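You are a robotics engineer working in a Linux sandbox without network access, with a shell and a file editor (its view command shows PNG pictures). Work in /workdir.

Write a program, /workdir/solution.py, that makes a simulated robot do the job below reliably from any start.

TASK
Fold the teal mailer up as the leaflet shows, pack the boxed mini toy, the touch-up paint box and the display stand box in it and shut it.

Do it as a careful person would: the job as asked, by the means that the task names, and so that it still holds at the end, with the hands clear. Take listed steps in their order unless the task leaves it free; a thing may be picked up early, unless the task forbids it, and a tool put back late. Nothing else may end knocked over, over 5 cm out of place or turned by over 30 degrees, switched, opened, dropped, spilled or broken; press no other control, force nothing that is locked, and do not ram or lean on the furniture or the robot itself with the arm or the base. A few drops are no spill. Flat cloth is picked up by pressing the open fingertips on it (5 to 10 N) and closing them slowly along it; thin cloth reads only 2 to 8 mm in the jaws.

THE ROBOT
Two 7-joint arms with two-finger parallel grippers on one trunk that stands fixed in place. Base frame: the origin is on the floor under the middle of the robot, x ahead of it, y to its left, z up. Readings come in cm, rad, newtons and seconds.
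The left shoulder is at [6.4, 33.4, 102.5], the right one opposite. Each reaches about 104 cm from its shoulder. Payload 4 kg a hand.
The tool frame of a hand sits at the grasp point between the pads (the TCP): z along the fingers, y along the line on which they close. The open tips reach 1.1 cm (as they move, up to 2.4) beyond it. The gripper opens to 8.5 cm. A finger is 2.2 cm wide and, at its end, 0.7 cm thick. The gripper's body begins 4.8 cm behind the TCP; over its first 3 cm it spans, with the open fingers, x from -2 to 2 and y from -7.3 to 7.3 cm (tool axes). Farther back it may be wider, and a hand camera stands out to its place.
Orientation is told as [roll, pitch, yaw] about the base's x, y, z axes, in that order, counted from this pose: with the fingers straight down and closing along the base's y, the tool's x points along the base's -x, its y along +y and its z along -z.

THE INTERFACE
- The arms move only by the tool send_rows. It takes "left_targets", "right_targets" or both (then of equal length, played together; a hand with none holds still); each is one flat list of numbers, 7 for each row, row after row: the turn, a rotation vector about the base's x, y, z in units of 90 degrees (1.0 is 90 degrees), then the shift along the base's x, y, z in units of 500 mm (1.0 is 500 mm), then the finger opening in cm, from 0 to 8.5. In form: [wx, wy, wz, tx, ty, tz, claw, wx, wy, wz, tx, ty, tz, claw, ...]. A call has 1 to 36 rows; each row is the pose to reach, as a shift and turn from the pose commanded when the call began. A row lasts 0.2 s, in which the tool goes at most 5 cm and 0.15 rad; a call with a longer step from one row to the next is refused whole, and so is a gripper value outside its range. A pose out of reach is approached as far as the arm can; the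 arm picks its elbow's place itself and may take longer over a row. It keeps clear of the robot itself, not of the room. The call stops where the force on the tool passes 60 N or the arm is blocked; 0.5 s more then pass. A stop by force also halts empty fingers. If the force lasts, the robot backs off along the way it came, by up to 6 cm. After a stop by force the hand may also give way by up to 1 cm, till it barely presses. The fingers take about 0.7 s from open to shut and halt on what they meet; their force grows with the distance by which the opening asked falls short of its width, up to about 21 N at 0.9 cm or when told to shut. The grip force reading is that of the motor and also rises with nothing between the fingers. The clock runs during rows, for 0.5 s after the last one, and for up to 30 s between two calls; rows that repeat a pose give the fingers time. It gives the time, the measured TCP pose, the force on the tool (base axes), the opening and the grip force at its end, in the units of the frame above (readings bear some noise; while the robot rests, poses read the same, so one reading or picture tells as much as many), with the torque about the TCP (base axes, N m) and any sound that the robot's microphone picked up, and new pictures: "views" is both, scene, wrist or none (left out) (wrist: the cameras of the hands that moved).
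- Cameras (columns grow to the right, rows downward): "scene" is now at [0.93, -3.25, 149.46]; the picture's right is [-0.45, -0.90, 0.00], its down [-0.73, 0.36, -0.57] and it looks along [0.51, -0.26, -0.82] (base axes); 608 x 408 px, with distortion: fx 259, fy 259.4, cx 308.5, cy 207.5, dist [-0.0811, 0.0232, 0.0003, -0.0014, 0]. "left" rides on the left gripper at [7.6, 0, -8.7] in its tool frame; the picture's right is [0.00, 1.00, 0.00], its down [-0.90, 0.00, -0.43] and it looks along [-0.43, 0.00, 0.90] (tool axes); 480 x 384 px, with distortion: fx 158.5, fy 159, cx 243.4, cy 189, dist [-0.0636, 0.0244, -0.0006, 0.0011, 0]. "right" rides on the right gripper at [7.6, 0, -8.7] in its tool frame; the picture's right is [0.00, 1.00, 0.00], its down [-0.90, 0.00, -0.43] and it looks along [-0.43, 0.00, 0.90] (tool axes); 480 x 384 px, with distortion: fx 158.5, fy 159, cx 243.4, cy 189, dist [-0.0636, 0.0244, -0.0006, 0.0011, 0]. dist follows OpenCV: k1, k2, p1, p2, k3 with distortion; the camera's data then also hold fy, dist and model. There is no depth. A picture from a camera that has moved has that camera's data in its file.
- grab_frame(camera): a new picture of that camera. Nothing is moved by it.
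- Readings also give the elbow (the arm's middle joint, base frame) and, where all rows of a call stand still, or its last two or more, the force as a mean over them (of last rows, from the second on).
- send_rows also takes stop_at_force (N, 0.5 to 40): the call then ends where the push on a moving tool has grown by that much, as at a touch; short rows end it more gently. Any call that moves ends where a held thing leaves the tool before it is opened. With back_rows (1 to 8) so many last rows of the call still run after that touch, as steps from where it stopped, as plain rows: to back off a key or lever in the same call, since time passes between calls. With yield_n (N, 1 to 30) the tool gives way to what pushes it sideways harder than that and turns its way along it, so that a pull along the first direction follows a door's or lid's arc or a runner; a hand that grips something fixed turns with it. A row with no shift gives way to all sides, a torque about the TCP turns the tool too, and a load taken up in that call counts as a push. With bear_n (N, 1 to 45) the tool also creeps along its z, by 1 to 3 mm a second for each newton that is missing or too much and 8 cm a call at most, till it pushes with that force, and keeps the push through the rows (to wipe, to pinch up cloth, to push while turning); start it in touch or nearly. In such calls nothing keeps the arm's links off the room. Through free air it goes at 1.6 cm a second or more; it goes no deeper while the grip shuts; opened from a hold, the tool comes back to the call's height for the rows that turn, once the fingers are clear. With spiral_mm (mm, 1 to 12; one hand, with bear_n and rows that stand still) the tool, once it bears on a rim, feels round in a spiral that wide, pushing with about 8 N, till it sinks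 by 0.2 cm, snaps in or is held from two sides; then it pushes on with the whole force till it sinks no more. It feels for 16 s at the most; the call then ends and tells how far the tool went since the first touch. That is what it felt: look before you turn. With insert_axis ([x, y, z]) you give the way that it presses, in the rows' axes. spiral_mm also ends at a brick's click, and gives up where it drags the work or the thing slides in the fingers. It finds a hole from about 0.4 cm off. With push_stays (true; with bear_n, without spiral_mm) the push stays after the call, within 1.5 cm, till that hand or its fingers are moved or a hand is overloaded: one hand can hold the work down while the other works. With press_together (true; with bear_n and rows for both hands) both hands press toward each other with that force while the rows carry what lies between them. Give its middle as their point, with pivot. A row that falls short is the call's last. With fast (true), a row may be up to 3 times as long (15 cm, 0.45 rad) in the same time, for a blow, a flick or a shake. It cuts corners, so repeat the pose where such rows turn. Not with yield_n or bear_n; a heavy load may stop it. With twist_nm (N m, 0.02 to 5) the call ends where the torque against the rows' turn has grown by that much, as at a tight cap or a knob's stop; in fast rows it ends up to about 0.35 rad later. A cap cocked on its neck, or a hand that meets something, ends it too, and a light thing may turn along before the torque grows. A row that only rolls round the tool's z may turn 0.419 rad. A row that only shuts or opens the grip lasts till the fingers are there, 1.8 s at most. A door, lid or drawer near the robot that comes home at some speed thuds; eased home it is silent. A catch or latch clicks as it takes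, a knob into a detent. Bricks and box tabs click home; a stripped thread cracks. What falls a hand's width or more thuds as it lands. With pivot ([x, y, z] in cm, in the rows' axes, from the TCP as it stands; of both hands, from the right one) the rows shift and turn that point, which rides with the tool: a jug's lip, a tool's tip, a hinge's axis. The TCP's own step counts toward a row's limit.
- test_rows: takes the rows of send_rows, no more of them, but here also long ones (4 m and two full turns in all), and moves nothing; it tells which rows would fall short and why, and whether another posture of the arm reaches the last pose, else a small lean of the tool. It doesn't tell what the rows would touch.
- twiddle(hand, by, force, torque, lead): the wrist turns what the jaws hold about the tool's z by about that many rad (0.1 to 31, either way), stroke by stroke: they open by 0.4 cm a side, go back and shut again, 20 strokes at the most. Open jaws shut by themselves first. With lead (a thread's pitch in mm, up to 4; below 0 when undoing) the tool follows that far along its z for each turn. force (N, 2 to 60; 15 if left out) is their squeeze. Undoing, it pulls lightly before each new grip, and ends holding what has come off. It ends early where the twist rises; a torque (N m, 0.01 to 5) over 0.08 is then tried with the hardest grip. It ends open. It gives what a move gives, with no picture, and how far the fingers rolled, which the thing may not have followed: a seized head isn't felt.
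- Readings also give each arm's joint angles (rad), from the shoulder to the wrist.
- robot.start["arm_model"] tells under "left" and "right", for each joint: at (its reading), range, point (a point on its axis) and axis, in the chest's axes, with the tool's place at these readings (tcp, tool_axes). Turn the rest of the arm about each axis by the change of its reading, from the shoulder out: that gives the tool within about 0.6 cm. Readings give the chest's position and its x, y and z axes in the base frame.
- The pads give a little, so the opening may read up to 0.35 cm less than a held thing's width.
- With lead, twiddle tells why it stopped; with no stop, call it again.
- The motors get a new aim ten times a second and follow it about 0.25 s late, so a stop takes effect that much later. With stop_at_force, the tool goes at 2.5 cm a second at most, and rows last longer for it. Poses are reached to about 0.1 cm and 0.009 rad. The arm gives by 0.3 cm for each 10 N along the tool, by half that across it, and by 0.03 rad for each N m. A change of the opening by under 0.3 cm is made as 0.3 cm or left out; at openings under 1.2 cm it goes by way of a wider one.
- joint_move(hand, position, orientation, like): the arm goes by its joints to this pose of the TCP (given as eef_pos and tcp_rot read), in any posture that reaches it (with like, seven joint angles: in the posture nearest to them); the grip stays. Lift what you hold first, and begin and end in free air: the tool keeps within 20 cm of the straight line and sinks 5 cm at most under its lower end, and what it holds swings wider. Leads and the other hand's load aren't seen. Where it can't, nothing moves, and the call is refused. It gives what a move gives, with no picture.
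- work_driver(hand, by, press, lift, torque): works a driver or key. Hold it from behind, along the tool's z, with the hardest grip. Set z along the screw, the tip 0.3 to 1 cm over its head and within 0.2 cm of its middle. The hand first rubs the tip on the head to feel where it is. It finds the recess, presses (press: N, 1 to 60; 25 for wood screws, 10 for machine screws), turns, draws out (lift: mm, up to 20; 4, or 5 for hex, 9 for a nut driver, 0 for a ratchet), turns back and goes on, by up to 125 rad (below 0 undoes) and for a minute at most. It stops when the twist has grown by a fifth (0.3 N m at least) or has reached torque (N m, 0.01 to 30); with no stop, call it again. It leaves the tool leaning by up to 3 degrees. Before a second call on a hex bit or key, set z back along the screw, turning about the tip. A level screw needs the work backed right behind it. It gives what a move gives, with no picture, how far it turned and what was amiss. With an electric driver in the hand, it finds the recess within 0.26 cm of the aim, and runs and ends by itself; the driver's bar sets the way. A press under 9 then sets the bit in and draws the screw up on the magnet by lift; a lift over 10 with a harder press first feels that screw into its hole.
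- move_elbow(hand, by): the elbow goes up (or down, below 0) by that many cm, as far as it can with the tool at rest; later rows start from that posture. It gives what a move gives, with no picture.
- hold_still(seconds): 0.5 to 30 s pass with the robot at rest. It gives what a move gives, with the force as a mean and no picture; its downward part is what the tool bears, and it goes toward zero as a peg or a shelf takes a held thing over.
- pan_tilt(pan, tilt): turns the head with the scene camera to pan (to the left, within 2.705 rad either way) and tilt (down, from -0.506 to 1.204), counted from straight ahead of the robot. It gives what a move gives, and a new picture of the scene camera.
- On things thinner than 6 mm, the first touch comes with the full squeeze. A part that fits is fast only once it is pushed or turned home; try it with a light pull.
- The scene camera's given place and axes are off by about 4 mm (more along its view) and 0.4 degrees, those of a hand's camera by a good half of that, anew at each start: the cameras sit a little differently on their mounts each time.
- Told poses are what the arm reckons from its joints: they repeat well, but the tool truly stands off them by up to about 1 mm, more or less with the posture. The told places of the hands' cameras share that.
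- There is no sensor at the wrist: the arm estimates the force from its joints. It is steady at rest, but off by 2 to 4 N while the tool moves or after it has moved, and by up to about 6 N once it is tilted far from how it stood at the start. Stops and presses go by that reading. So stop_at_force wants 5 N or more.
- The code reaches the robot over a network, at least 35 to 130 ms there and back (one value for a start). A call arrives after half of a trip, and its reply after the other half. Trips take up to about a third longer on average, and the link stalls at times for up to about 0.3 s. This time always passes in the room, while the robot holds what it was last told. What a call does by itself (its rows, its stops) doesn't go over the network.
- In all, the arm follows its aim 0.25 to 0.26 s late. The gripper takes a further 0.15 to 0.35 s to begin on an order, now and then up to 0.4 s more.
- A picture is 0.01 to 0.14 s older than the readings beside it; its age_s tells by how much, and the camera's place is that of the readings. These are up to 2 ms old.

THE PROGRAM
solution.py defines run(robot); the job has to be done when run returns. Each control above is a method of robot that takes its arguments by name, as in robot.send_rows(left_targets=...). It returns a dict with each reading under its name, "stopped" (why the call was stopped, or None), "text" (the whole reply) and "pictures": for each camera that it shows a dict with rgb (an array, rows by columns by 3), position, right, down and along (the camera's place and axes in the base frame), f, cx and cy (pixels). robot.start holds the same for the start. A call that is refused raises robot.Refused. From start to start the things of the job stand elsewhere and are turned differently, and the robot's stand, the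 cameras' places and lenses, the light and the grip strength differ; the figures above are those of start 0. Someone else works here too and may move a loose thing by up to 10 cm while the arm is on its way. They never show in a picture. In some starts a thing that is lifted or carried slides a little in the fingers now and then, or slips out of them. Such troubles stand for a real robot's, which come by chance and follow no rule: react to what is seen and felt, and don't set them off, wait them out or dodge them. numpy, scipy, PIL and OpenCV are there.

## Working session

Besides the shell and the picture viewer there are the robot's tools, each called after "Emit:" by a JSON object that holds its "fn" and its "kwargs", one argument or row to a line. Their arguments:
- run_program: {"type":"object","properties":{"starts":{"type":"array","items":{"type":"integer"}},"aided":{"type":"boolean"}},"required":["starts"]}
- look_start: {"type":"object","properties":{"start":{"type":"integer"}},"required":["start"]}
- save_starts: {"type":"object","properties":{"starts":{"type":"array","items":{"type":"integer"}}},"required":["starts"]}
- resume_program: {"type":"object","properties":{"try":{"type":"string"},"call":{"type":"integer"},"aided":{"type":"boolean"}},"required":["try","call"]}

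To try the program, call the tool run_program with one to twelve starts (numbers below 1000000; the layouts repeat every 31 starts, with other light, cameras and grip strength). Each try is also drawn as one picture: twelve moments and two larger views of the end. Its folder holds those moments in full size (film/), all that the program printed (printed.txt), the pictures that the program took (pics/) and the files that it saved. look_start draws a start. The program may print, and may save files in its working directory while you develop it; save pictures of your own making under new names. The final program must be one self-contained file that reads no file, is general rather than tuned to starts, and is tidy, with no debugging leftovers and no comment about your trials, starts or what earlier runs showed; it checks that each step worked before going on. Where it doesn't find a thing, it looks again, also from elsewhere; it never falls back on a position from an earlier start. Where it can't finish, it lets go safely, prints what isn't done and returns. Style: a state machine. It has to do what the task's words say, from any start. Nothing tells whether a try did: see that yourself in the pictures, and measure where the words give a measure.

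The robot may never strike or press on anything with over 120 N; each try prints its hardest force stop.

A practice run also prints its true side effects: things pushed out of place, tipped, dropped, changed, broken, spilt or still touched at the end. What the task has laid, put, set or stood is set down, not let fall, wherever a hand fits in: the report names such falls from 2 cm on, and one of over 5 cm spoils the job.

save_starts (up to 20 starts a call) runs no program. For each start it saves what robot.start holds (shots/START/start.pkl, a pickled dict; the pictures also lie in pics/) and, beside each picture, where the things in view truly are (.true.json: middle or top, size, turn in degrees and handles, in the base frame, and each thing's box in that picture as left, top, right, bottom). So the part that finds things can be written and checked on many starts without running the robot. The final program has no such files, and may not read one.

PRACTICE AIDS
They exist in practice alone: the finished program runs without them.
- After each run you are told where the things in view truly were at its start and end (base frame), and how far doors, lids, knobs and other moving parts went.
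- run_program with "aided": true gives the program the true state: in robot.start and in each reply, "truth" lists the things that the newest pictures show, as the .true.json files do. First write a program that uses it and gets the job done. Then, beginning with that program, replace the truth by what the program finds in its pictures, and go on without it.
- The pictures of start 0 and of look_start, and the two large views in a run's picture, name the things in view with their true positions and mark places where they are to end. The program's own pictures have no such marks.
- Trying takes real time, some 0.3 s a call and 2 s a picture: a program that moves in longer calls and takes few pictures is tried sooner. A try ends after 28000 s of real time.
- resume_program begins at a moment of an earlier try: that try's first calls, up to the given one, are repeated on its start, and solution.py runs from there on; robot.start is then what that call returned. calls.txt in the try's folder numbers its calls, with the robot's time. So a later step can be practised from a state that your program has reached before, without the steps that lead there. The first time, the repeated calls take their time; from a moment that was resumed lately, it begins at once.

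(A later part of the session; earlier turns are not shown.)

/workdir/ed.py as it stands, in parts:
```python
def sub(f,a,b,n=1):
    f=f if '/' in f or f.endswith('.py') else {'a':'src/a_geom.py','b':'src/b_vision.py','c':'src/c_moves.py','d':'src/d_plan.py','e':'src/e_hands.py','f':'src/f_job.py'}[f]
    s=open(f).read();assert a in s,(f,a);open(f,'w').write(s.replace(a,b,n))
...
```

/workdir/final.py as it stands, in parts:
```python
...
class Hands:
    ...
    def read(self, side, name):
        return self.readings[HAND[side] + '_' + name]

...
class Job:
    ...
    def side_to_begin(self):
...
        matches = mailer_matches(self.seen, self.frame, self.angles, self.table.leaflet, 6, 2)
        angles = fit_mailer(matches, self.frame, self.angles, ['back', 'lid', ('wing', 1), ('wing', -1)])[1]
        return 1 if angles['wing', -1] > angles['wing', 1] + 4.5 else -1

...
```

```bash
cd /workdir && python3 - <<'E'
from ed import *
sub('f',"return 1 if angles['wing', -1] > angles['wing', 1] + 4.5 else -1","return 1 if angles['wing', -1] > max(5.5, angles['wing', 1]) else -1")
E
sh build.sh; cp final.py solution.py; rm -rf tmp/src_083; cp -r src tmp/src_083; awk 'length>120' solution.py; python3 -m pyflakes solution.py 2>&1 | head; python3 -c "import ast;ast.parse(open('solution.py').read())"; diff tmp/src_073/f_job.py src/f_job.py | head -120; python3 -c "print([(n,n%31) for n in (205,209,217,222,229,236,243,246,256,263,266,273)])"
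```

```text
python3.13: No module named pyflakes
30c30
<         self.frame = self.doubted = self.table = self.planner = self.carried = None
---
>         self.frame = self.doubted = self.table = self.planner = self.carried = self.first_side = None
165,166c165,167
<         """Finds the items on the table; for those that are needed it looks from other places too."""
<         sure = set(self.packed) | {name for name, item in self.items.items() if item.close_up}
---
>         """Finds the items on the table; for those that are needed it looks from other places too.
>         Where an item shows about as a hand has set it down, the hand knows its place better."""
>         sure = set(self.packed) | {name for name, item in self.items.items() if item.source == 'close look'}
167a169
>         placed = {name: item for name, item in self.items.items() if item.source == 'set down'}
177c179,180
<                     self.items[name], least[name] = found, trust(found)
---
>                     self.items[name] = placed[name] if name in placed and lie_alike(found, placed[name], 3) else found
>                     least[name] = trust(found)
312c315
<         expected = self.items.pop(name).frame
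---
>         expected = self.items.pop(name)
315c318
<             found = find_item(view, name, lambda point: length(point - expected.origin) < 16)
---
>             found = find_item(view, name, lambda point: length(point - expected.frame.origin) < 16)
318,319c321
<                 yaw = expected.yaw + wrap(2 * (found.frame.yaw - expected.yaw)) / 2
<                 self.items[name] = found._replace(frame=Frame(found.frame.x, found.frame.y, yaw), close_up=True)
---
>                 self.items[name] = headed_like(found, expected)._replace(source='close look')
330c332
<         if seen.frame.apart(item.frame, 3) > 2.5 or seen.size != item.size or not in_reach:
---
>         if not (in_reach and lie_alike(seen, item, 2.5)):
332c334
<         self.items[name] = seen._replace(close_up=False)
---
>         self.items[name] = seen._replace(source='far look')
363,364c365,366
<     def shift_item(self, name, keep_out, mailer):
<         return self.park(name, keep_out, mailer) or self.fetch(name)
---
>     def shift_item(self, name, keep_out, later):
>         return self.park(name, keep_out, later) or self.fetch(name)
366,367c368,369
<     def park(self, name, keep_out, mailer):
<         """Sets an item down where it is out of the way and can be packed from."""
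---
>     def park(self, name, keep_out, later):
>         """Sets an item down where it is out of the way and can be packed from, amid the later scenery."""
369d370
<         later = np.vstack([self.card(mailer, WALLS_UP), self.item_points(name)])
376c377
<         self.items[name] = item._replace(frame=place, close_up=False)
---
>         self.items[name] = item._replace(frame=place, source='set down')
438c439
<                 if self.tries[self.state] < self.TRIES[self.state] and self.shift_item(name, keep_out, place):
---
>                 if self.tries[self.state] < self.TRIES[self.state] and self.shift_item(name, keep_out, later):
527a529
>         self.first_side = self.side_to_begin()
529a532,538
>     def side_to_begin(self):
>         """A strip that brushes a wing which is bent forward pushes the back wall out, and then it doesn't lock.
>         Such a side waits till the other one holds the back wall."""
>         matches = mailer_matches(self.seen, self.frame, self.angles, self.table.leaflet, 6, 2)
>         angles = fit_mailer(matches, self.frame, self.angles, ['back', 'lid', ('wing', 1), ('wing', -1)])[1]
>         return 1 if angles['wing', -1] > max(5.5, angles['wing', 1]) else -1
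> 
535c544
<         s = -self.locked[0] if self.locked else -1
---
>         s = -self.first_side if self.locked else self.first_side
610c619
<             if not self.shift_item(name, lambda points: footprint_gap([self.frame], BOX_PARTS, points), self.frame):
---
>             if not self.shift_item(name, partial(footprint_gap, [self.frame], BOX_PARTS), self.scenery(name)):
[(205, 19), (209, 23), (217, 0), (222, 5), (229, 12), (236, 19), (243, 26), (246, 29), (256, 8), (263, 15), (266, 18), (273, 25)]
```

Emit:
{"fn": "run_program", "kwargs": {
  "starts": [205,209,217,222,229,237,243,246,256,263,266,273],
  "aided": false
}}

```text
start 205: the program ran to its end; ended at 1223 s after 578 calls; force stops 0; side effects: none; picture: runs/083_start205/film.png
truly, at the start (base frame, cm): teal mailer middle [51.7, 31.3, 74.1], turned -16.0 degrees; boxed mini toy middle [38.9, 53.4, 75.3], turned -16.0 degrees; teal mailer inside top [51.8, 31.7, 74.3], turned -16.0 degrees; touch-up paint box middle [79.0, 39.9, 74.9], turned 104.0 degrees; display stand box middle [82.3, 63.3, 74.8], turned -123.0 degrees; teal mailer left lid wing middle [46.6, 52.0, 74.1], turned to 0.0 degrees (shut 90.0, open 0.0); mailer leaflet middle [55.6, 71.6, 88.2], turned 1.0 degrees; teal mailer left back ear middle [42.9, 43.4, 74.1], turned to 0.0 degrees (shut 90.0, open 0.0); teal mailer lid middle [56.7, 49.1, 74.1], turned to -0.0 degrees (shut 90.0, open 0.0); teal mailer tuck flap middle [59.1, 57.5, 74.1], turned to -0.0 degrees (shut 90.0, open 0.0); teal mailer left inner wall middle [33.0, 36.6, 74.1], turned to 0.0 degrees (shut 90.0, open 0.0); teal mailer left wall top middle [36.3, 35.7, 74.1], turned to 0.0 degrees (shut 90.0, open 0.0); teal mailer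 left outer wall middle [39.7, 34.7, 74.1], turned to 0.0 degrees (shut 90.0, open 0.0); teal mailer back wall middle [54.2, 40.3, 74.1], turned to -0.0 degrees (shut 90.0, open 0.0); teal mailer left front ear middle [37.9, 25.7, 74.1], turned to -0.0 degrees (shut 90.0, open 0.0); teal mailer front wall middle [49.1, 22.4, 74.1], turned to 0.0 degrees (shut 90.0, open 0.0)
truly, at the end (base frame, cm): teal mailer right wall top middle [40.8, 19.7, 80.4], turned to 93.4 degrees (shut 90.0, open 0.0); teal mailer right outer wall middle [40.7, 19.4, 77.3], turned to 89.6 degrees (shut 90.0, open 0.0); teal mailer right lid wing middle [41.1, 20.4, 77.9], turned to 89.0 degrees (shut 90.0, open 0.0); teal mailer right inner wall middle [41.0, 20.0, 77.3], turned to 86.0 degrees (shut 90.0, open 0.0); teal mailer front wall middle [38.1, 30.3, 77.3], turned to 89.2 degrees (shut 90.0, open 0.0); teal mailer left wall top middle [47.0, 36.6, 80.4], turned to 94.6 degrees (shut 90.0, open 0.0); teal mailer back wall middle [49.6, 26.1, 77.3], turned to 91.2 degrees (shut 90.0, open 0.0); teal mailer left lid wing middle [46.7, 35.9, 77.9], turned to 89.2 degrees (shut 90.0, open 0.0); teal mailer left outer wall middle [47.1, 37.0, 77.3], turned to 89.6 degrees (shut 90.0, open 0.0); teal mailer left inner wall middle [46.8, 36.3, 77.3], turned to 84.7 degrees (shut 90.0, open 0.0); teal mailer lid middle [43.9, 28.1, 80.2], turned to 90.9 degrees (shut 90.0, open 0.0); mailer leaflet middle [55.6, 71.6, 88.2], turned 1.0 degrees; door lever middle [3.9, 82.2, 102.1], turned to -0.0 degrees (shut 0.0, open 40.0)
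truly, parts that move: teal mailer left lid wing turns from 90 (shut) to 0 (open) degrees: 0 at the start, 0 to 152 on the way, 89.2 at the end; teal mailer left back ear turns from 90 (shut) to 0 (open) degrees: 0 at the start, -53.1 to 141.9 on the way, 89.5 at the end; teal mailer lid turns from 90 (shut) to 0 (open) degrees: -0 at the start, -4.1 to 90.9 on the way, 90.9 at the end; teal mailer tuck flap turns from 90 (shut) to 0 (open) degrees: -0 at the start, -0 to 111.9 on the way, 88.7 at the end; teal mailer left inner wall turns from 90 (shut) to 0 (open) degrees: 0 at the start, 0 to 102.2 on the way, 84.7 at the end; teal mailer left wall top turns from 90 (shut) to 0 (open) degrees: 0 at the start, -0.6 to 97 on the way, 94.6 at the end; teal mailer left outer wall turns from 90 (shut) to 0 (open) degrees: 0 at the start, 0 to 90.2 on the way, 89.6 at the end; teal mailer back wall turns from 90 (shut) to 0 (open) degrees: -0 at the start, -0 to 154.8 on the way, 91.2 at the end
The mailer is folded, packed and shut.

start 209: the program ran to its end; ended at 1093 s after 515 calls; force stops 0; side effects: none; picture: runs/083_start209/film.png
truly, at the start (base frame, cm): teal mailer middle [53.5, -14.4, 74.1], turned -63.0 degrees; boxed mini toy middle [57.9, 12.9, 75.3], turned -42.0 degrees; teal mailer inside top [53.8, -14.2, 74.3], turned -63.0 degrees; touch-up paint box middle [87.9, -13.9, 74.9], turned 137.0 degrees; display stand box middle [76.4, -29.6, 74.8], turned 115.0 degrees; teal mailer left inner wall middle [44.7, 3.0, 74.1], turned to 0.0 degrees (shut 90.0, open 0.0); teal mailer left wall top middle [46.2, -0.1, 74.1], turned to 0.0 degrees (shut 90.0, open 0.0); teal mailer left outer wall middle [47.8, -3.2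, 74.1], turned to 0.0 degrees (shut 90.0, open 0.0); teal mailer left back ear middle [56.3, 0.3, 74.1], turned to 0.0 degrees (shut 90.0, open 0.0); teal mailer left front ear middle [40.0, -8.0, 74.1], turned to -0.0 degrees (shut 90.0, open 0.0); teal mailer left lid wing middle [65.2, 3.4, 74.1], turned to 0.0 degrees (shut 90.0, open 0.0); teal mailer right front ear middle [50.6, -29.0, 74.1], turned to -0.0 degrees (shut 90.0, open 0.0); teal mailer back wall middle [61.8, -10.1, 74.1], turned to -0.0 degrees (shut 90.0, open 0.0); teal mailer right inner wall middle [62.2, -31.7, 74.1], turned to 0.0 degrees (shut 90.0, open 0.0); teal mailer right wall top middle [60.7, -28.6, 74.1], turned to 0.0 degrees (shut 90.0, open 0.0); teal mailer front wall middle [45.2, -18.5, 74.1], turned to 0.0 degrees (shut 90.0, open 0.0)
truly, at the end (base frame, cm): teal mailer left wall top middle [48.7, 0.5, 80.4], turned to 93.7 degrees (shut 90.0, open 0.0); teal mailer right wall top middle [53.8, -16.8, 80.4], turned to 94.0 degrees (shut 90.0, open 0.0); teal mailer left outer wall middle [48.7, 0.8, 77.3], turned to 89.6 degrees (shut 90.0, open 0.0); teal mailer left lid wing middle [49.0, -0.3, 77.9], turned to 89.0 degrees (shut 90.0, open 0.0); teal mailer left inner wall middle [48.9, 0.1, 77.3], turned to 85.6 degrees (shut 90.0, open 0.0); teal mailer right outer wall middle [53.9, -17.2, 77.3], turned to 89.6 degrees (shut 90.0, open 0.0); teal mailer right lid wing middle [53.6, -16.1, 77.9], turned to 89.0 degrees (shut 90.0, open 0.0); teal mailer right inner wall middle [53.7, -16.5, 77.3], turned to 85.4 degrees (shut 90.0, open 0.0); teal mailer front wall middle [45.3, -9.9, 77.3], turned to 89.2 degrees (shut 90.0, open 0.0); teal mailer lid middle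 [51.3, -8.2, 80.2], turned to 91.0 degrees (shut 90.0, open 0.0); teal mailer back wall middle [57.1, -6.5, 77.3], turned to 91.2 degrees (shut 90.0, open 0.0); mailer leaflet middle [85.1, 16.2, 88.2], turned -43.0 degrees
truly, parts that move: teal mailer left inner wall turns from 90 (shut) to 0 (open) degrees: 0 at the start, 0 to 102.5 on the way, 85.6 at the end; teal mailer left wall top turns from 90 (shut) to 0 (open) degrees: 0 at the start, -0.5 to 94.4 on the way, 93.7 at the end; teal mailer left outer wall turns from 90 (shut) to 0 (open) degrees: 0 at the start, 0 to 90.4 on the way, 89.6 at the end; teal mailer left back ear turns from 90 (shut) to 0 (open) degrees: 0 at the start, -60.5 to 142.2 on the way, 89.5 at the end; teal mailer left front ear turns from 90 (shut) to 0 (open) degrees: -0 at the start, -7 to 147 on the way, 89.5 at the end; teal mailer left lid wing turns from 90 (shut) to 0 (open) degrees: 0 at the start, 0 to 151.2 on the way, 89 at the end; teal mailer right front ear turns from 90 (shut) to 0 (open) degrees: -0 at the start, -7 to 146.2 on the way, 89.5 at the end; teal mailer back wall turns from 90 (shut) to 0 (open) degrees: -0 at the start, -0 to 157 on the way, 91.2 at the end
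The mailer is folded, packed and shut.

start 217: the program ran to its end; ended at 1244 s after 566 calls; force stops 0; side effects: none; picture: runs/083_start217/film.png
truly, at the start (base frame, cm): teal mailer middle [60.0, -27.0, 74.1], turned -29.0 degrees; boxed mini toy middle [52.9, 3.1, 75.3], turned 132.0 degrees; teal mailer inside top [60.2, -26.7, 74.3], turned -29.0 degrees; touch-up paint box middle [85.6, -38.0, 74.9], turned -147.0 degrees; display stand box middle [96.9, -29.0, 74.8], turned -135.0 degrees; teal mailer front wall middle [55.4, -35.1, 74.1], turned to 0.0 degrees (shut 90.0, open 0.0); teal mailer left front ear middle [45.3, -29.2, 74.1], turned to -0.0 degrees (shut 90.0, open 0.0); teal mailer right front ear middle [65.7, -40.8, 74.1], turned to -0.0 degrees (shut 90.0, open 0.0); teal mailer left outer wall middle [49.1, -20.9, 74.1], turned to 0.0 degrees (shut 90.0, open 0.0); teal mailer left wall top middle [46.1, -19.2, 74.1], turned to 0.0 degrees (shut 90.0, open 0.0); teal mailer right outer wall middle [70.9, -33.2, 74.1], turned to 0.0 degrees (shut 90.0, open 0.0); teal mailer left inner wall middle [43.1, -17.5, 74.1], turned to 0.0 degrees (shut 90.0, open 0.0); teal mailer back wall middle [64.6, -18.9, 74.1], turned to -0.0 degrees (shut 90.0, open 0.0); teal mailer right wall top middle [73.9, -34.9, 74.1], turned to 0.0 degrees (shut 90.0, open 0.0); teal mailer left back ear middle [54.3, -13.3, 74.1], turned to 0.0 degrees (shut 90.0, open 0.0); teal mailer right inner wall middle [76.9, -36.6, 74.1], turned to 0.0 degrees (shut 90.0, open 0.0)
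truly, at the end (base frame, cm): teal mailer left wall top middle [48.5, -7.3, 80.4], turned to 92.4 degrees (shut 90.0, open 0.0); teal mailer left outer wall middle [48.4, -7.0, 77.3], turned to 89.6 degrees (shut 90.0, open 0.0); teal mailer right wall top middle [53.6, -24.6, 80.4], turned to 93.6 degrees (shut 90.0, open 0.0); teal mailer left lid wing middle [48.7, -8.1, 77.9], turned to 89.0 degrees (shut 90.0, open 0.0); teal mailer left inner wall middle [48.6, -7.7, 77.3], turned to 86.9 degrees (shut 90.0, open 0.0); teal mailer right outer wall middle [53.7, -25.0, 77.3], turned to 89.6 degrees (shut 90.0, open 0.0); teal mailer right lid wing middle [53.4, -23.9, 77.9], turned to 89.0 degrees (shut 90.0, open 0.0); teal mailer right inner wall middle [53.5, -24.3, 77.3], turned to 85.7 degrees (shut 90.0, open 0.0); teal mailer front wall middle [45.1, -17.8, 77.3], turned to 89.2 degrees (shut 90.0, open 0.0); teal mailer lid middle [51.1, -16.0, 80.2], turned to 91.0 degrees (shut 90.0, open 0.0); teal mailer back wall middle [56.9, -14.3, 77.3], turned to 91.2 degrees (shut 90.0, open 0.0); mailer leaflet middle [85.9, 7.9, 88.2], turned -46.0 degrees; light switch rocker middle [87.2, 16.5, 119.3], turned to 7.0 degrees (shut -7.0, open 7.0)
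truly, parts that move: teal mailer front wall turns from 90 (shut) to 0 (open) degrees: 0 at the start, 0 to 143.5 on the way, 89.2 at the end; teal mailer left front ear turns from 90 (shut) to 0 (open) degrees: -0 at the start, -19.9 to 147.5 on the way, 89.5 at the end; teal mailer right front ear turns from 90 (shut) to 0 (open) degrees: -0 at the start, -19.9 to 148.8 on the way, 89.5 at the end; teal mailer left outer wall turns from 90 (shut) to 0 (open) degrees: 0 at the start, 0 to 90.4 on the way, 89.6 at the end; teal mailer left wall top turns from 90 (shut) to 0 (open) degrees: 0 at the start, -0.5 to 93.5 on the way, 92.4 at the end; teal mailer right outer wall turns from 90 (shut) to 0 (open) degrees: 0 at the start, -0.3 to 90.3 on the way, 89.6 at the end; teal mailer left inner wall turns from 90 (shut) to 0 (open) degrees: 0 at the start, 0 to 108.6 on the way, 86.9 at the end; teal mailer back wall turns from 90 (shut) to 0 (open) degrees: -0 at the start, -0 to 156.6 on the way, 91.2 at the end
The mailer is folded, packed and shut.

start 222: the program ran to its end; ended at 1069 s after 511 calls; force stops 0; side effects: none; picture: runs/083_start222/film.png
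truly, at the start (base frame, cm): teal mailer middle [57.5, -13.7, 74.1], turned -84.0 degrees; boxed mini toy middle [67.0, 12.6, 75.3], turned -14.0 degrees; teal mailer inside top [57.9, -13.7, 74.3], turned -84.0 degrees; touch-up paint box middle [86.7, -25.9, 74.9], turned -122.0 degrees; display stand box middle [96.4, -22.0, 74.8], turned 49.0 degrees; teal mailer right front ear middle [49.7, -26.4, 74.1], turned to -0.0 degrees (shut 90.0, open 0.0); teal mailer right outer wall middle [58.9, -26.2, 74.1], turned to 0.0 degrees (shut 90.0, open 0.0); teal mailer right wall top middle [59.3, -29.6, 74.1], turned to 0.0 degrees (shut 90.0, open 0.0); teal mailer front wall middle [48.3, -14.7, 74.1], turned to 0.0 degrees (shut 90.0, open 0.0); teal mailer right inner wall middle [59.6, -33.0, 74.1], turned to 0.0 degrees (shut 90.0, open 0.0); teal mailer left inner wall middle [55.4, 5.6, 74.1], turned to 0.0 degrees (shut 90.0, open 0.0); teal mailer left front ear middle [47.2, -3.0, 74.1], turned to -0.0 degrees (shut 90.0, open 0.0); teal mailer left wall top middle [55.8, 2.2, 74.1], turned to 0.0 degrees (shut 90.0, open 0.0); teal mailer right back ear middle [67.9, -24.4, 74.1], turned to 0.0 degrees (shut 90.0, open 0.0); teal mailer left outer wall middle [56.2, -1.3, 74.1], turned to 0.0 degrees (shut 90.0, open 0.0); teal mailer back wall middle [66.8, -12.7, 74.1], turned to -0.0 degrees (shut 90.0, open 0.0)
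truly, at the end (base frame, cm): teal mailer left wall top middle [49.4, -0.9, 80.4], turned to 93.3 degrees (shut 90.0, open 0.0); teal mailer right wall top middle [54.5, -18.2, 80.4], turned to 92.8 degrees (shut 90.0, open 0.0); teal mailer left outer wall middle [49.3, -0.6, 77.3], turned to 89.6 degrees (shut 90.0, open 0.0); teal mailer left lid wing middle [49.7, -1.7, 77.9], turned to 90.1 degrees (shut 90.0, open 0.0); teal mailer left inner wall middle [49.5, -1.3, 77.3], turned to 86.0 degrees (shut 90.0, open 0.0); teal mailer right outer wall middle [54.6, -18.5, 77.3], turned to 89.6 degrees (shut 90.0, open 0.0); teal mailer right lid wing middle [54.3, -17.4, 77.9], turned to 89.0 degrees (shut 90.0, open 0.0); teal mailer right inner wall middle [54.4, -17.8, 77.3], turned to 86.5 degrees (shut 90.0, open 0.0); teal mailer front wall middle [46.0, -11.3, 77.3], turned to 89.2 degrees (shut 90.0, open 0.0); teal mailer lid middle [52.0, -9.5, 80.2], turned to 91.1 degrees (shut 90.0, open 0.0); teal mailer back wall middle [57.8, -7.8, 77.3], turned to 91.2 degrees (shut 90.0, open 0.0); mailer leaflet middle [87.2, 14.4, 88.2], turned -45.0 degrees; light switch rocker middle [87.2, 23.6, 119.3], turned to 7.0 degrees (shut -7.0, open 7.0)
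truly, parts that move: teal mailer right front ear turns from 90 (shut) to 0 (open) degrees: -0 at the start, -21.1 to 150 on the way, 89.5 at the end; teal mailer right outer wall turns from 90 (shut) to 0 (open) degrees: 0 at the start, -0.2 to 90.4 on the way, 89.6 at the end; teal mailer right wall top turns from 90 (shut) to 0 (open) degrees: 0 at the start, -0.4 to 94.1 on the way, 92.8 at the end; teal mailer front wall turns from 90 (shut) to 0 (open) degrees: 0 at the start, 0 to 144 on the way, 89.2 at the end; teal mailer right inner wall turns from 90 (shut) to 0 (open) degrees: 0 at the start, 0 to 108.3 on the way, 86.5 at the end; teal mailer left inner wall turns from 90 (shut) to 0 (open) degrees: 0 at the start, 0 to 108.6 on the way, 86 at the end; teal mailer left front ear turns from 90 (shut) to 0 (open) degrees: -0 at the start, -21.1 to 149.7 on the way, 89.5 at the end; teal mailer left wall top turns from 90 (shut) to 0 (open) degrees: 0 at the start, -0.5 to 94 on the way, 93.3 at the end
The mailer is folded, packed and shut.

start 229: the program ran to its end; ended at 990 s after 447 calls; force stops 0; side effects: none; picture: runs/083_start229/film.png
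truly, at the start (base frame, cm): teal mailer middle [36.9, -50.2, 74.1], turned -80.0 degrees; boxed mini toy middle [63.0, -27.8, 75.3], turned 145.0 degrees; teal mailer inside top [37.3, -50.1, 74.3], turned -80.0 degrees; touch-up paint box middle [57.2, -70.9, 74.9], turned 117.0 degrees; display stand box middle [72.3, -71.9, 74.8], turned 162.0 degrees; teal mailer right back ear middle [48.1, -60.1, 74.1], turned to 0.0 degrees (shut 90.0, open 0.0); teal mailer right outer wall middle [39.2, -62.5, 74.1], turned to 0.0 degrees (shut 90.0, open 0.0); teal mailer right wall top middle [39.8, -65.9, 74.1], turned to 0.0 degrees (shut 90.0, open 0.0); teal mailer right inner wall middle [40.4, -69.3, 74.1], turned to 0.0 degrees (shut 90.0, open 0.0); teal mailer back wall middle [46.1, -48.5, 74.1], turned to -0.0 degrees (shut 90.0, open 0.0); teal mailer right lid wing middle [57.1, -57.2, 74.1], turned to 0.0 degrees (shut 90.0, open 0.0); teal mailer right front ear middle [30.0, -63.4, 74.1], turned to -0.0 degrees (shut 90.0, open 0.0); teal mailer lid middle [55.1, -46.9, 74.1], turned to -0.0 degrees (shut 90.0, open 0.0); teal mailer front wall middle [27.8, -51.9, 74.1], turned to 0.0 degrees (shut 90.0, open 0.0); teal mailer left back ear middle [43.8, -37.0, 74.1], turned to 0.0 degrees (shut 90.0, open 0.0); teal mailer tuck flap middle [63.7, -45.3, 74.1], turned to -0.0 degrees (shut 90.0, open 0.0)
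truly, at the end (base frame, cm): teal mailer left wall top middle [43.4, -24.3, 80.4], turned to 94.0 degrees (shut 90.0, open 0.0); teal mailer left outer wall middle [43.4, -23.9, 77.3], turned to 89.6 degrees (shut 90.0, open 0.0); teal mailer left lid wing middle [43.6, -25.0, 77.9], turned to 89.1 degrees (shut 90.0, open 0.0); teal mailer left inner wall middle [43.5, -24.6, 77.3], turned to 85.3 degrees (shut 90.0, open 0.0); teal mailer right wall top middle [45.8, -42.1, 80.4], turned to 94.0 degrees (shut 90.0, open 0.0); teal mailer front wall middle [38.5, -34.0, 77.3], turned to 89.2 degrees (shut 90.0, open 0.0); teal mailer right lid wing middle [45.7, -41.4, 77.9], turned to 89.0 degrees (shut 90.0, open 0.0); teal mailer right outer wall middle [45.9, -42.5, 77.3], turned to 89.6 degrees (shut 90.0, open 0.0); teal mailer right inner wall middle [45.8, -41.8, 77.3], turned to 85.3 degrees (shut 90.0, open 0.0); teal mailer back wall middle [50.7, -32.4, 77.3], turned to 91.2 degrees (shut 90.0, open 0.0); teal mailer lid middle [44.7, -33.2, 80.2], turned to 91.0 degrees (shut 90.0, open 0.0); mailer leaflet middle [81.1, -45.6, 88.2], turned -90.0 degrees
truly, parts that move: teal mailer right back ear turns from 90 (shut) to 0 (open) degrees: 0 at the start, -53.7 to 139.7 on the way, 89.5 at the end; teal mailer right outer wall turns from 90 (shut) to 0 (open) degrees: 0 at the start, 0 to 90 on the way, 89.6 at the end; teal mailer right wall top turns from 90 (shut) to 0 (open) degrees: 0 at the start, -0.5 to 97.7 on the way, 94 at the end; teal mailer right inner wall turns from 90 (shut) to 0 (open) degrees: 0 at the start, 0 to 101.8 on the way, 85.3 at the end; teal mailer back wall turns from 90 (shut) to 0 (open) degrees: -0 at the start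, -0 to 155 on the way, 91.2 at the end; teal mailer right lid wing turns from 90 (shut) to 0 (open) degrees: 0 at the start, 0 to 151.8 on the way, 89 at the end; teal mailer right front ear turns from 90 (shut) to 0 (open) degrees: -0 at the start, -8.8 to 147.1 on the way, 89.5 at the end; teal mailer lid turns from 90 (shut) to 0 (open) degrees: -0 at the start, -4.1 to 91 on the way, 91 at the end
clear the way: the boxed mini toy is not where it seemed to be
back crease: a hand fell short of its goal
recovering: a hand fell short of its goal
back crease: a hand fell short of its goal
recovering: a hand fell short of its goal
The mailer is folded, packed and shut.

start 237: the program ran to its end; ended at 856 s after 390 calls; force stops 0; side effects: none; picture: runs/083_start237/film.png
truly, at the start (base frame, cm): teal mailer middle [54.6, 9.4, 74.1], turned -81.0 degrees; boxed mini toy middle [79.7, 30.4, 75.3], turned 159.0 degrees; teal mailer inside top [55.0, 9.4, 74.3], turned -81.0 degrees; touch-up paint box middle [82.1, -14.7, 74.9], turned -124.0 degrees; display stand box middle [66.9, -25.7, 74.8], turned 48.0 degrees; teal mailer left outer wall middle [52.6, 21.7, 74.1], turned to 0.0 degrees (shut 90.0, open 0.0); teal mailer left wall top middle [52.1, 25.1, 74.1], turned to 0.0 degrees (shut 90.0, open 0.0); teal mailer left front ear middle [43.7, 19.5, 74.1], turned to -0.0 degrees (shut 90.0, open 0.0); teal mailer left inner wall middle [51.5, 28.5, 74.1], turned to 0.0 degrees (shut 90.0, open 0.0); teal mailer left back ear middle [61.8, 22.4, 74.1], turned to 0.0 degrees (shut 90.0, open 0.0); teal mailer front wall middle [45.5, 7.9, 74.1], turned to 0.0 degrees (shut 90.0, open 0.0); teal mailer back wall middle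 [63.8, 10.8, 74.1], turned to -0.0 degrees (shut 90.0, open 0.0); teal mailer right inner wall middle [57.7, -9.8, 74.1], turned to 0.0 degrees (shut 90.0, open 0.0); teal mailer right wall top middle [57.1, -6.4, 74.1], turned to 0.0 degrees (shut 90.0, open 0.0); teal mailer left lid wing middle [71.3, 22.7, 74.1], turned to 0.0 degrees (shut 90.0, open 0.0); teal mailer right front ear middle [47.4, -3.7, 74.1], turned to -0.0 degrees (shut 90.0, open 0.0)
truly, at the end (base frame, cm): teal mailer left wall top middle [52.4, 10.2, 80.4], turned to 92.9 degrees (shut 90.0, open 0.0); teal mailer right wall top middle [57.5, -7.1, 80.4], turned to 93.1 degrees (shut 90.0, open 0.0); teal mailer left outer wall middle [52.3, 10.5, 77.3], turned to 89.6 degrees (shut 90.0, open 0.0); teal mailer left lid wing middle [52.7, 9.4, 77.9], turned to 89.0 degrees (shut 90.0, open 0.0); teal mailer left inner wall middle [52.5, 9.8, 77.3], turned to 86.5 degrees (shut 90.0, open 0.0); teal mailer right outer wall middle [57.6, -7.5, 77.3], turned to 89.6 degrees (shut 90.0, open 0.0); teal mailer right lid wing middle [57.3, -6.4, 77.9], turned to 89.0 degrees (shut 90.0, open 0.0); teal mailer right inner wall middle [57.4, -6.8, 77.3], turned to 86.2 degrees (shut 90.0, open 0.0); teal mailer lid middle [55.0, 1.5, 80.3], turned to 90.6 degrees (shut 90.0, open 0.0); teal mailer front wall middle [49.0, -0.2, 77.3], turned to 89.2 degrees (shut 90.0, open 0.0); teal mailer tuck flap middle [49.3, -0.1, 77.3], turned to 89.0 degrees (shut 90.0, open 0.0); teal mailer back wall middle [60.8, 3.2, 77.3], turned to 91.2 degrees (shut 90.0, open 0.0)
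truly, parts that move: teal mailer left outer wall turns from 90 (shut) to 0 (open) degrees: 0 at the start, 0 to 90.4 on the way, 89.6 at the end; teal mailer left wall top turns from 90 (shut) to 0 (open) degrees: 0 at the start, -0.6 to 94 on the way, 92.9 at the end; teal mailer left front ear turns from 90 (shut) to 0 (open) degrees: -0 at the start, -21.4 to 148.4 on the way, 89.5 at the end; teal mailer left inner wall turns from 90 (shut) to 0 (open) degrees: 0 at the start, 0 to 109.7 on the way, 86.5 at the end; teal mailer left back ear turns from 90 (shut) to 0 (open) degrees: 0 at the start, -63.5 to 142.9 on the way, 89.5 at the end; teal mailer front wall turns from 90 (shut) to 0 (open) degrees: 0 at the start, 0 to 144.1 on the way, 89.2 at the end; teal mailer back wall turns from 90 (shut) to 0 (open) degrees: -0 at the start, -0 to 157.8 on the way, 91.2 at the end; teal mailer right inner wall turns from 90 (shut) to 0 (open) degrees: 0 at the start, 0 to 107 on the way, 86.2 at the end
The mailer is folded, packed and shut.

start 243: the program ran to its end; ended at 1074 s after 518 calls; force stops 0; side effects: none; picture: runs/083_start243/film.png
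truly, at the start (base frame, cm): teal mailer middle [56.0, -17.0, 74.1], turned -29.0 degrees; boxed mini toy middle [41.5, 5.8, 75.3], turned 70.0 degrees; teal mailer inside top [56.2, -16.6, 74.3], turned -29.0 degrees; touch-up paint box middle [86.6, -10.1, 74.9], turned -51.0 degrees; display stand box middle [90.2, -28.5, 74.8], turned 112.0 degrees; teal mailer left lid wing middle [55.8, 4.4, 74.1], turned to 0.0 degrees (shut 90.0, open 0.0); teal mailer left back ear middle [50.2, -3.3, 74.1], turned to 0.0 degrees (shut 90.0, open 0.0); teal mailer lid middle [65.0, -0.8, 74.1], turned to -0.0 degrees (shut 90.0, open 0.0); teal mailer tuck flap middle [69.2, 6.8, 74.1], turned to -0.0 degrees (shut 90.0, open 0.0); teal mailer back wall middle [60.6, -8.8, 74.1], turned to -0.0 degrees (shut 90.0, open 0.0); teal mailer front wall middle [51.5, -25.1, 74.1], turned to 0.0 degrees (shut 90.0, open 0.0); teal mailer left wall top middle [42.1, -9.2, 74.1], turned to 0.0 degrees (shut 90.0, open 0.0); teal mailer left outer wall middle [45.1, -10.9, 74.1], turned to 0.0 degrees (shut 90.0, open 0.0); teal mailer left inner wall middle [39.1, -7.6, 74.1], turned to 0.0 degrees (shut 90.0, open 0.0); teal mailer left front ear middle [41.3, -19.3, 74.1], turned to -0.0 degrees (shut 90.0, open 0.0); teal mailer right front ear middle [61.9, -30.7, 74.1], turned to -0.0 degrees (shut 90.0, open 0.0)
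truly, at the end (base frame, cm): teal mailer left wall top middle [50.1, -1.2, 80.4], turned to 93.8 degrees (shut 90.0, open 0.0); teal mailer right wall top middle [55.1, -18.5, 80.4], turned to 93.2 degrees (shut 90.0, open 0.0); teal mailer left outer wall middle [50.0, -0.9, 77.3], turned to 89.6 degrees (shut 90.0, open 0.0); teal mailer left lid wing middle [50.3, -1.9, 77.9], turned to 89.3 degrees (shut 90.0, open 0.0); teal mailer left inner wall middle [50.2, -1.6, 77.3], turned to 85.5 degrees (shut 90.0, open 0.0); teal mailer right outer wall middle [55.2, -18.9, 77.3], turned to 89.6 degrees (shut 90.0, open 0.0); teal mailer right lid wing middle [54.9, -17.8, 77.9], turned to 89.2 degrees (shut 90.0, open 0.0); teal mailer right inner wall middle [55.0, -18.2, 77.3], turned to 86.2 degrees (shut 90.0, open 0.0); teal mailer front wall middle [46.6, -11.6, 77.3], turned to 89.2 degrees (shut 90.0, open 0.0); teal mailer lid middle [52.6, -9.9, 80.2], turned to 91.0 degrees (shut 90.0, open 0.0); teal mailer back wall middle [58.4, -8.2, 77.3], turned to 91.2 degrees (shut 90.0, open 0.0); mailer leaflet middle [86.0, 14.5, 88.2], turned -45.0 degrees; light switch rocker middle [87.2, 23.6, 119.3], turned to 7.0 degrees (shut -7.0, open 7.0)
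truly, parts that move: teal mailer left lid wing turns from 90 (shut) to 0 (open) degrees: 0 at the start, 0 to 151.9 on the way, 89.3 at the end; teal mailer left back ear turns from 90 (shut) to 0 (open) degrees: 0 at the start, -58.3 to 143 on the way, 89.5 at the end; teal mailer lid turns from 90 (shut) to 0 (open) degrees: -0 at the start, -4.4 to 91 on the way, 91 at the end; teal mailer tuck flap turns from 90 (shut) to 0 (open) degrees: -0 at the start, -0 to 111.5 on the way, 89 at the end; teal mailer back wall turns from 90 (shut) to 0 (open) degrees: -0 at the start, -0 to 156.3 on the way, 91.2 at the end; teal mailer front wall turns from 90 (shut) to 0 (open) degrees: 0 at the start, 0 to 144.4 on the way, 89.2 at the end; teal mailer left wall top turns from 90 (shut) to 0 (open) degrees: 0 at the start, -0.5 to 97.5 on the way, 93.8 at the end; teal mailer left outer wall turns from 90 (shut) to 0 (open) degrees: 0 at the start, 0 to 90.4 on the way, 89.6 at the end
The mailer is folded, packed and shut.

start 246: the program ran to its end; ended at 862 s after 421 calls; force stops 0; side effects: none; picture: runs/083_start246/film.png
truly, at the start (base frame, cm): teal mailer middle [52.0, -2.3, 74.1], turned -49.0 degrees; boxed mini toy middle [54.9, 26.4, 75.3], turned -94.0 degrees; teal mailer inside top [52.3, -2.1, 74.3], turned -49.0 degrees; touch-up paint box middle [82.7, -4.3, 74.9], turned 77.0 degrees; display stand box middle [78.0, -16.8, 74.8], turned 107.0 degrees; teal mailer right front ear middle [52.9, -17.2, 74.1], turned to -0.0 degrees (shut 90.0, open 0.0); teal mailer left back ear middle [51.1, 12.5, 74.1], turned to 0.0 degrees (shut 90.0, open 0.0); teal mailer left lid wing middle [59.0, 17.8, 74.1], turned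 to 0.0 degrees (shut 90.0, open 0.0); teal mailer right inner wall middle [64.9, -16.9, 74.1], turned to 0.0 degrees (shut 90.0, open 0.0); teal mailer right wall top middle [62.6, -14.3, 74.1], turned to 0.0 degrees (shut 90.0, open 0.0); teal mailer left wall top middle [41.5, 9.7, 74.1], turned to 0.0 degrees (shut 90.0, open 0.0); teal mailer left outer wall middle [43.8, 7.0, 74.1], turned to 0.0 degrees (shut 90.0, open 0.0); teal mailer right outer wall middle [60.3, -11.7, 74.1], turned to 0.0 degrees (shut 90.0, open 0.0); teal mailer left inner wall middle [39.2, 12.2, 74.1], turned to 0.0 degrees (shut 90.0, open 0.0); teal mailer back wall middle [59.0, 3.8, 74.1], turned to -0.0 degrees (shut 90.0, open 0.0); teal mailer lid middle [65.9, 9.9, 74.1], turned to -0.0 degrees (shut 90.0, open 0.0)
truly, at the end (base frame, cm): teal mailer left wall top middle [50.5, 3.7, 80.4], turned to 93.9 degrees (shut 90.0, open 0.0); teal mailer right wall top middle [55.9, -13.4, 80.4], turned to 93.6 degrees (shut 90.0, open 0.0); teal mailer left outer wall middle [50.4, 4.1, 77.3], turned to 89.6 degrees (shut 90.0, open 0.0); teal mailer left lid wing middle [50.7, 3.0, 77.9], turned to 90.1 degrees (shut 90.0, open 0.0); teal mailer left inner wall middle [50.6, 3.4, 77.3], turned to 85.5 degrees (shut 90.0, open 0.0); teal mailer right outer wall middle [56.0, -13.8, 77.3], turned to 89.6 degrees (shut 90.0, open 0.0); teal mailer right lid wing middle [55.7, -12.7, 77.9], turned to 89.0 degrees (shut 90.0, open 0.0); teal mailer right inner wall middle [55.8, -13.1, 77.3], turned to 85.7 degrees (shut 90.0, open 0.0); teal mailer front wall middle [47.3, -6.7, 77.3], turned to 89.2 degrees (shut 90.0, open 0.0); teal mailer lid middle [53.2, -4.8, 80.2], turned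 to 91.0 degrees (shut 90.0, open 0.0); teal mailer back wall middle [59.0, -3.0, 77.3], turned to 91.2 degrees (shut 90.0, open 0.0); mailer leaflet middle [85.8, 22.4, 88.2], turned -45.0 degrees
truly, parts that move: teal mailer right front ear turns from 90 (shut) to 0 (open) degrees: -0 at the start, -21.5 to 152.2 on the way, 89.5 at the end; teal mailer left back ear turns from 90 (shut) to 0 (open) degrees: 0 at the start, -57.7 to 142.8 on the way, 89.5 at the end; teal mailer left lid wing turns from 90 (shut) to 0 (open) degrees: 0 at the start, 0 to 153.3 on the way, 90.1 at the end; teal mailer right inner wall turns from 90 (shut) to 0 (open) degrees: 0 at the start, 0 to 101.4 on the way, 85.7 at the end; teal mailer right wall top turns from 90 (shut) to 0 (open) degrees: 0 at the start, -0.4 to 97.6 on the way, 93.6 at the end; teal mailer left wall top turns from 90 (shut) to 0 (open) degrees: 0 at the start, -0.5 to 97.3 on the way, 93.9 at the end; teal mailer left outer wall turns from 90 (shut) to 0 (open) degrees: 0 at the start, 0 to 90.4 on the way, 89.6 at the end; teal mailer right outer wall turns from 90 (shut) to 0 (open) degrees: 0 at the start, -0.2 to 90.1 on the way, 89.6 at the end
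The mailer is folded, packed and shut.

start 256: the program ran to its end; ended at 940 s after 441 calls; force stops 0; side effects: none; picture: runs/083_start256/film.png
truly, at the start (base frame, cm): teal mailer middle [55.3, -8.6, 74.1], turned -75.0 degrees; boxed mini toy middle [57.7, 24.3, 75.3], turned 82.0 degrees; teal mailer inside top [55.7, -8.5, 74.3], turned -75.0 degrees; touch-up paint box middle [89.9, -12.0, 74.9], turned -131.0 degrees; display stand box middle [94.2, -0.7, 74.8], turned -158.0 degrees; teal mailer left inner wall middle [50.2, 10.1, 74.1], turned to 0.0 degrees (shut 90.0, open 0.0); teal mailer left wall top middle [51.1, 6.8, 74.1], turned to 0.0 degrees (shut 90.0, open 0.0); teal mailer left outer wall middle [52.0, 3.4, 74.1], turned to 0.0 degrees (shut 90.0, open 0.0); teal mailer left back ear middle [61.1, 5.1, 74.1], turned to 0.0 degrees (shut 90.0, open 0.0); teal mailer front wall middle [46.3, -11.0, 74.1], turned to 0.0 degrees (shut 90.0, open 0.0); teal mailer right front ear middle [49.5, -22.4, 74.1], turned to -0.0 degrees (shut 90.0, open 0.0); teal mailer left front ear middle [43.4, 0.3, 74.1], turned to -0.0 degrees (shut 90.0, open 0.0); teal mailer right outer wall middle [58.5, -20.7, 74.1], turned to 0.0 degrees (shut 90.0, open 0.0); mailer leaflet middle [82.5, 25.1, 88.2], turned -45.0 degrees; teal mailer left lid wing middle [70.4, 6.4, 74.1], turned to 0.0 degrees (shut 90.0, open 0.0); teal mailer right wall top middle [59.4, -24.1, 74.1], turned to 0.0 degrees (shut 90.0, open 0.0)
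truly, at the end (base frame, cm): teal mailer left wall top middle [50.4, 3.3, 80.4], turned to 93.4 degrees (shut 90.0, open 0.0); teal mailer right wall top middle [55.9, -13.9, 80.4], turned to 93.6 degrees (shut 90.0, open 0.0); teal mailer left outer wall middle [50.3, 3.6, 77.3], turned to 89.6 degrees (shut 90.0, open 0.0); teal mailer left lid wing middle [50.7, 2.6, 77.9], turned to 89.5 degrees (shut 90.0, open 0.0); teal mailer left inner wall middle [50.6, 3.0, 77.3], turned to 85.9 degrees (shut 90.0, open 0.0); teal mailer right outer wall middle [56.0, -14.2, 77.3], turned to 89.6 degrees (shut 90.0, open 0.0); teal mailer right lid wing middle [55.7, -13.1, 77.9], turned to 89.5 degrees (shut 90.0, open 0.0); teal mailer right inner wall middle [55.8, -13.5, 77.3], turned to 85.8 degrees (shut 90.0, open 0.0); teal mailer front wall middle [47.3, -7.2, 77.3], turned to 89.2 degrees (shut 90.0, open 0.0); teal mailer lid middle [53.2, -5.3, 80.2], turned to 90.8 degrees (shut 90.0, open 0.0); teal mailer back wall middle [59.0, -3.5, 77.3], turned to 91.2 degrees (shut 90.0, open 0.0); mailer leaflet middle [82.5, 25.1, 88.2], turned -45.0 degrees; light switch rocker middle [83.7, 34.2, 119.3], turned to 7.0 degrees (shut -7.0, open 7.0)
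truly, parts that move: teal mailer left inner wall turns from 90 (shut) to 0 (open) degrees: 0 at the start, 0 to 108.9 on the way, 85.9 at the end; teal mailer left wall top turns from 90 (shut) to 0 (open) degrees: 0 at the start, -0.5 to 94.1 on the way, 93.4 at the end; teal mailer left outer wall turns from 90 (shut) to 0 (open) degrees: 0 at the start, 0 to 90.4 on the way, 89.6 at the end; teal mailer left back ear turns from 90 (shut) to 0 (open) degrees: 0 at the start, -58.2 to 142.4 on the way, 89.5 at the end; teal mailer front wall turns from 90 (shut) to 0 (open) degrees: 0 at the start, 0 to 143.3 on the way, 89.2 at the end; teal mailer right front ear turns from 90 (shut) to 0 (open) degrees: -0 at the start, -19.2 to 149.5 on the way, 89.6 at the end; teal mailer left front ear turns from 90 (shut) to 0 (open) degrees: -0 at the start, -19.2 to 149.4 on the way, 89.5 at the end; teal mailer right outer wall turns from 90 (shut) to 0 (open) degrees: 0 at the start, -0.4 to 90.3 on the way, 89.6 at the end
The mailer is folded, packed and shut.

start 263: the program ran to its end; ended at 933 s after 465 calls; force stops 0; side effects: none; picture: runs/083_start263/film.png
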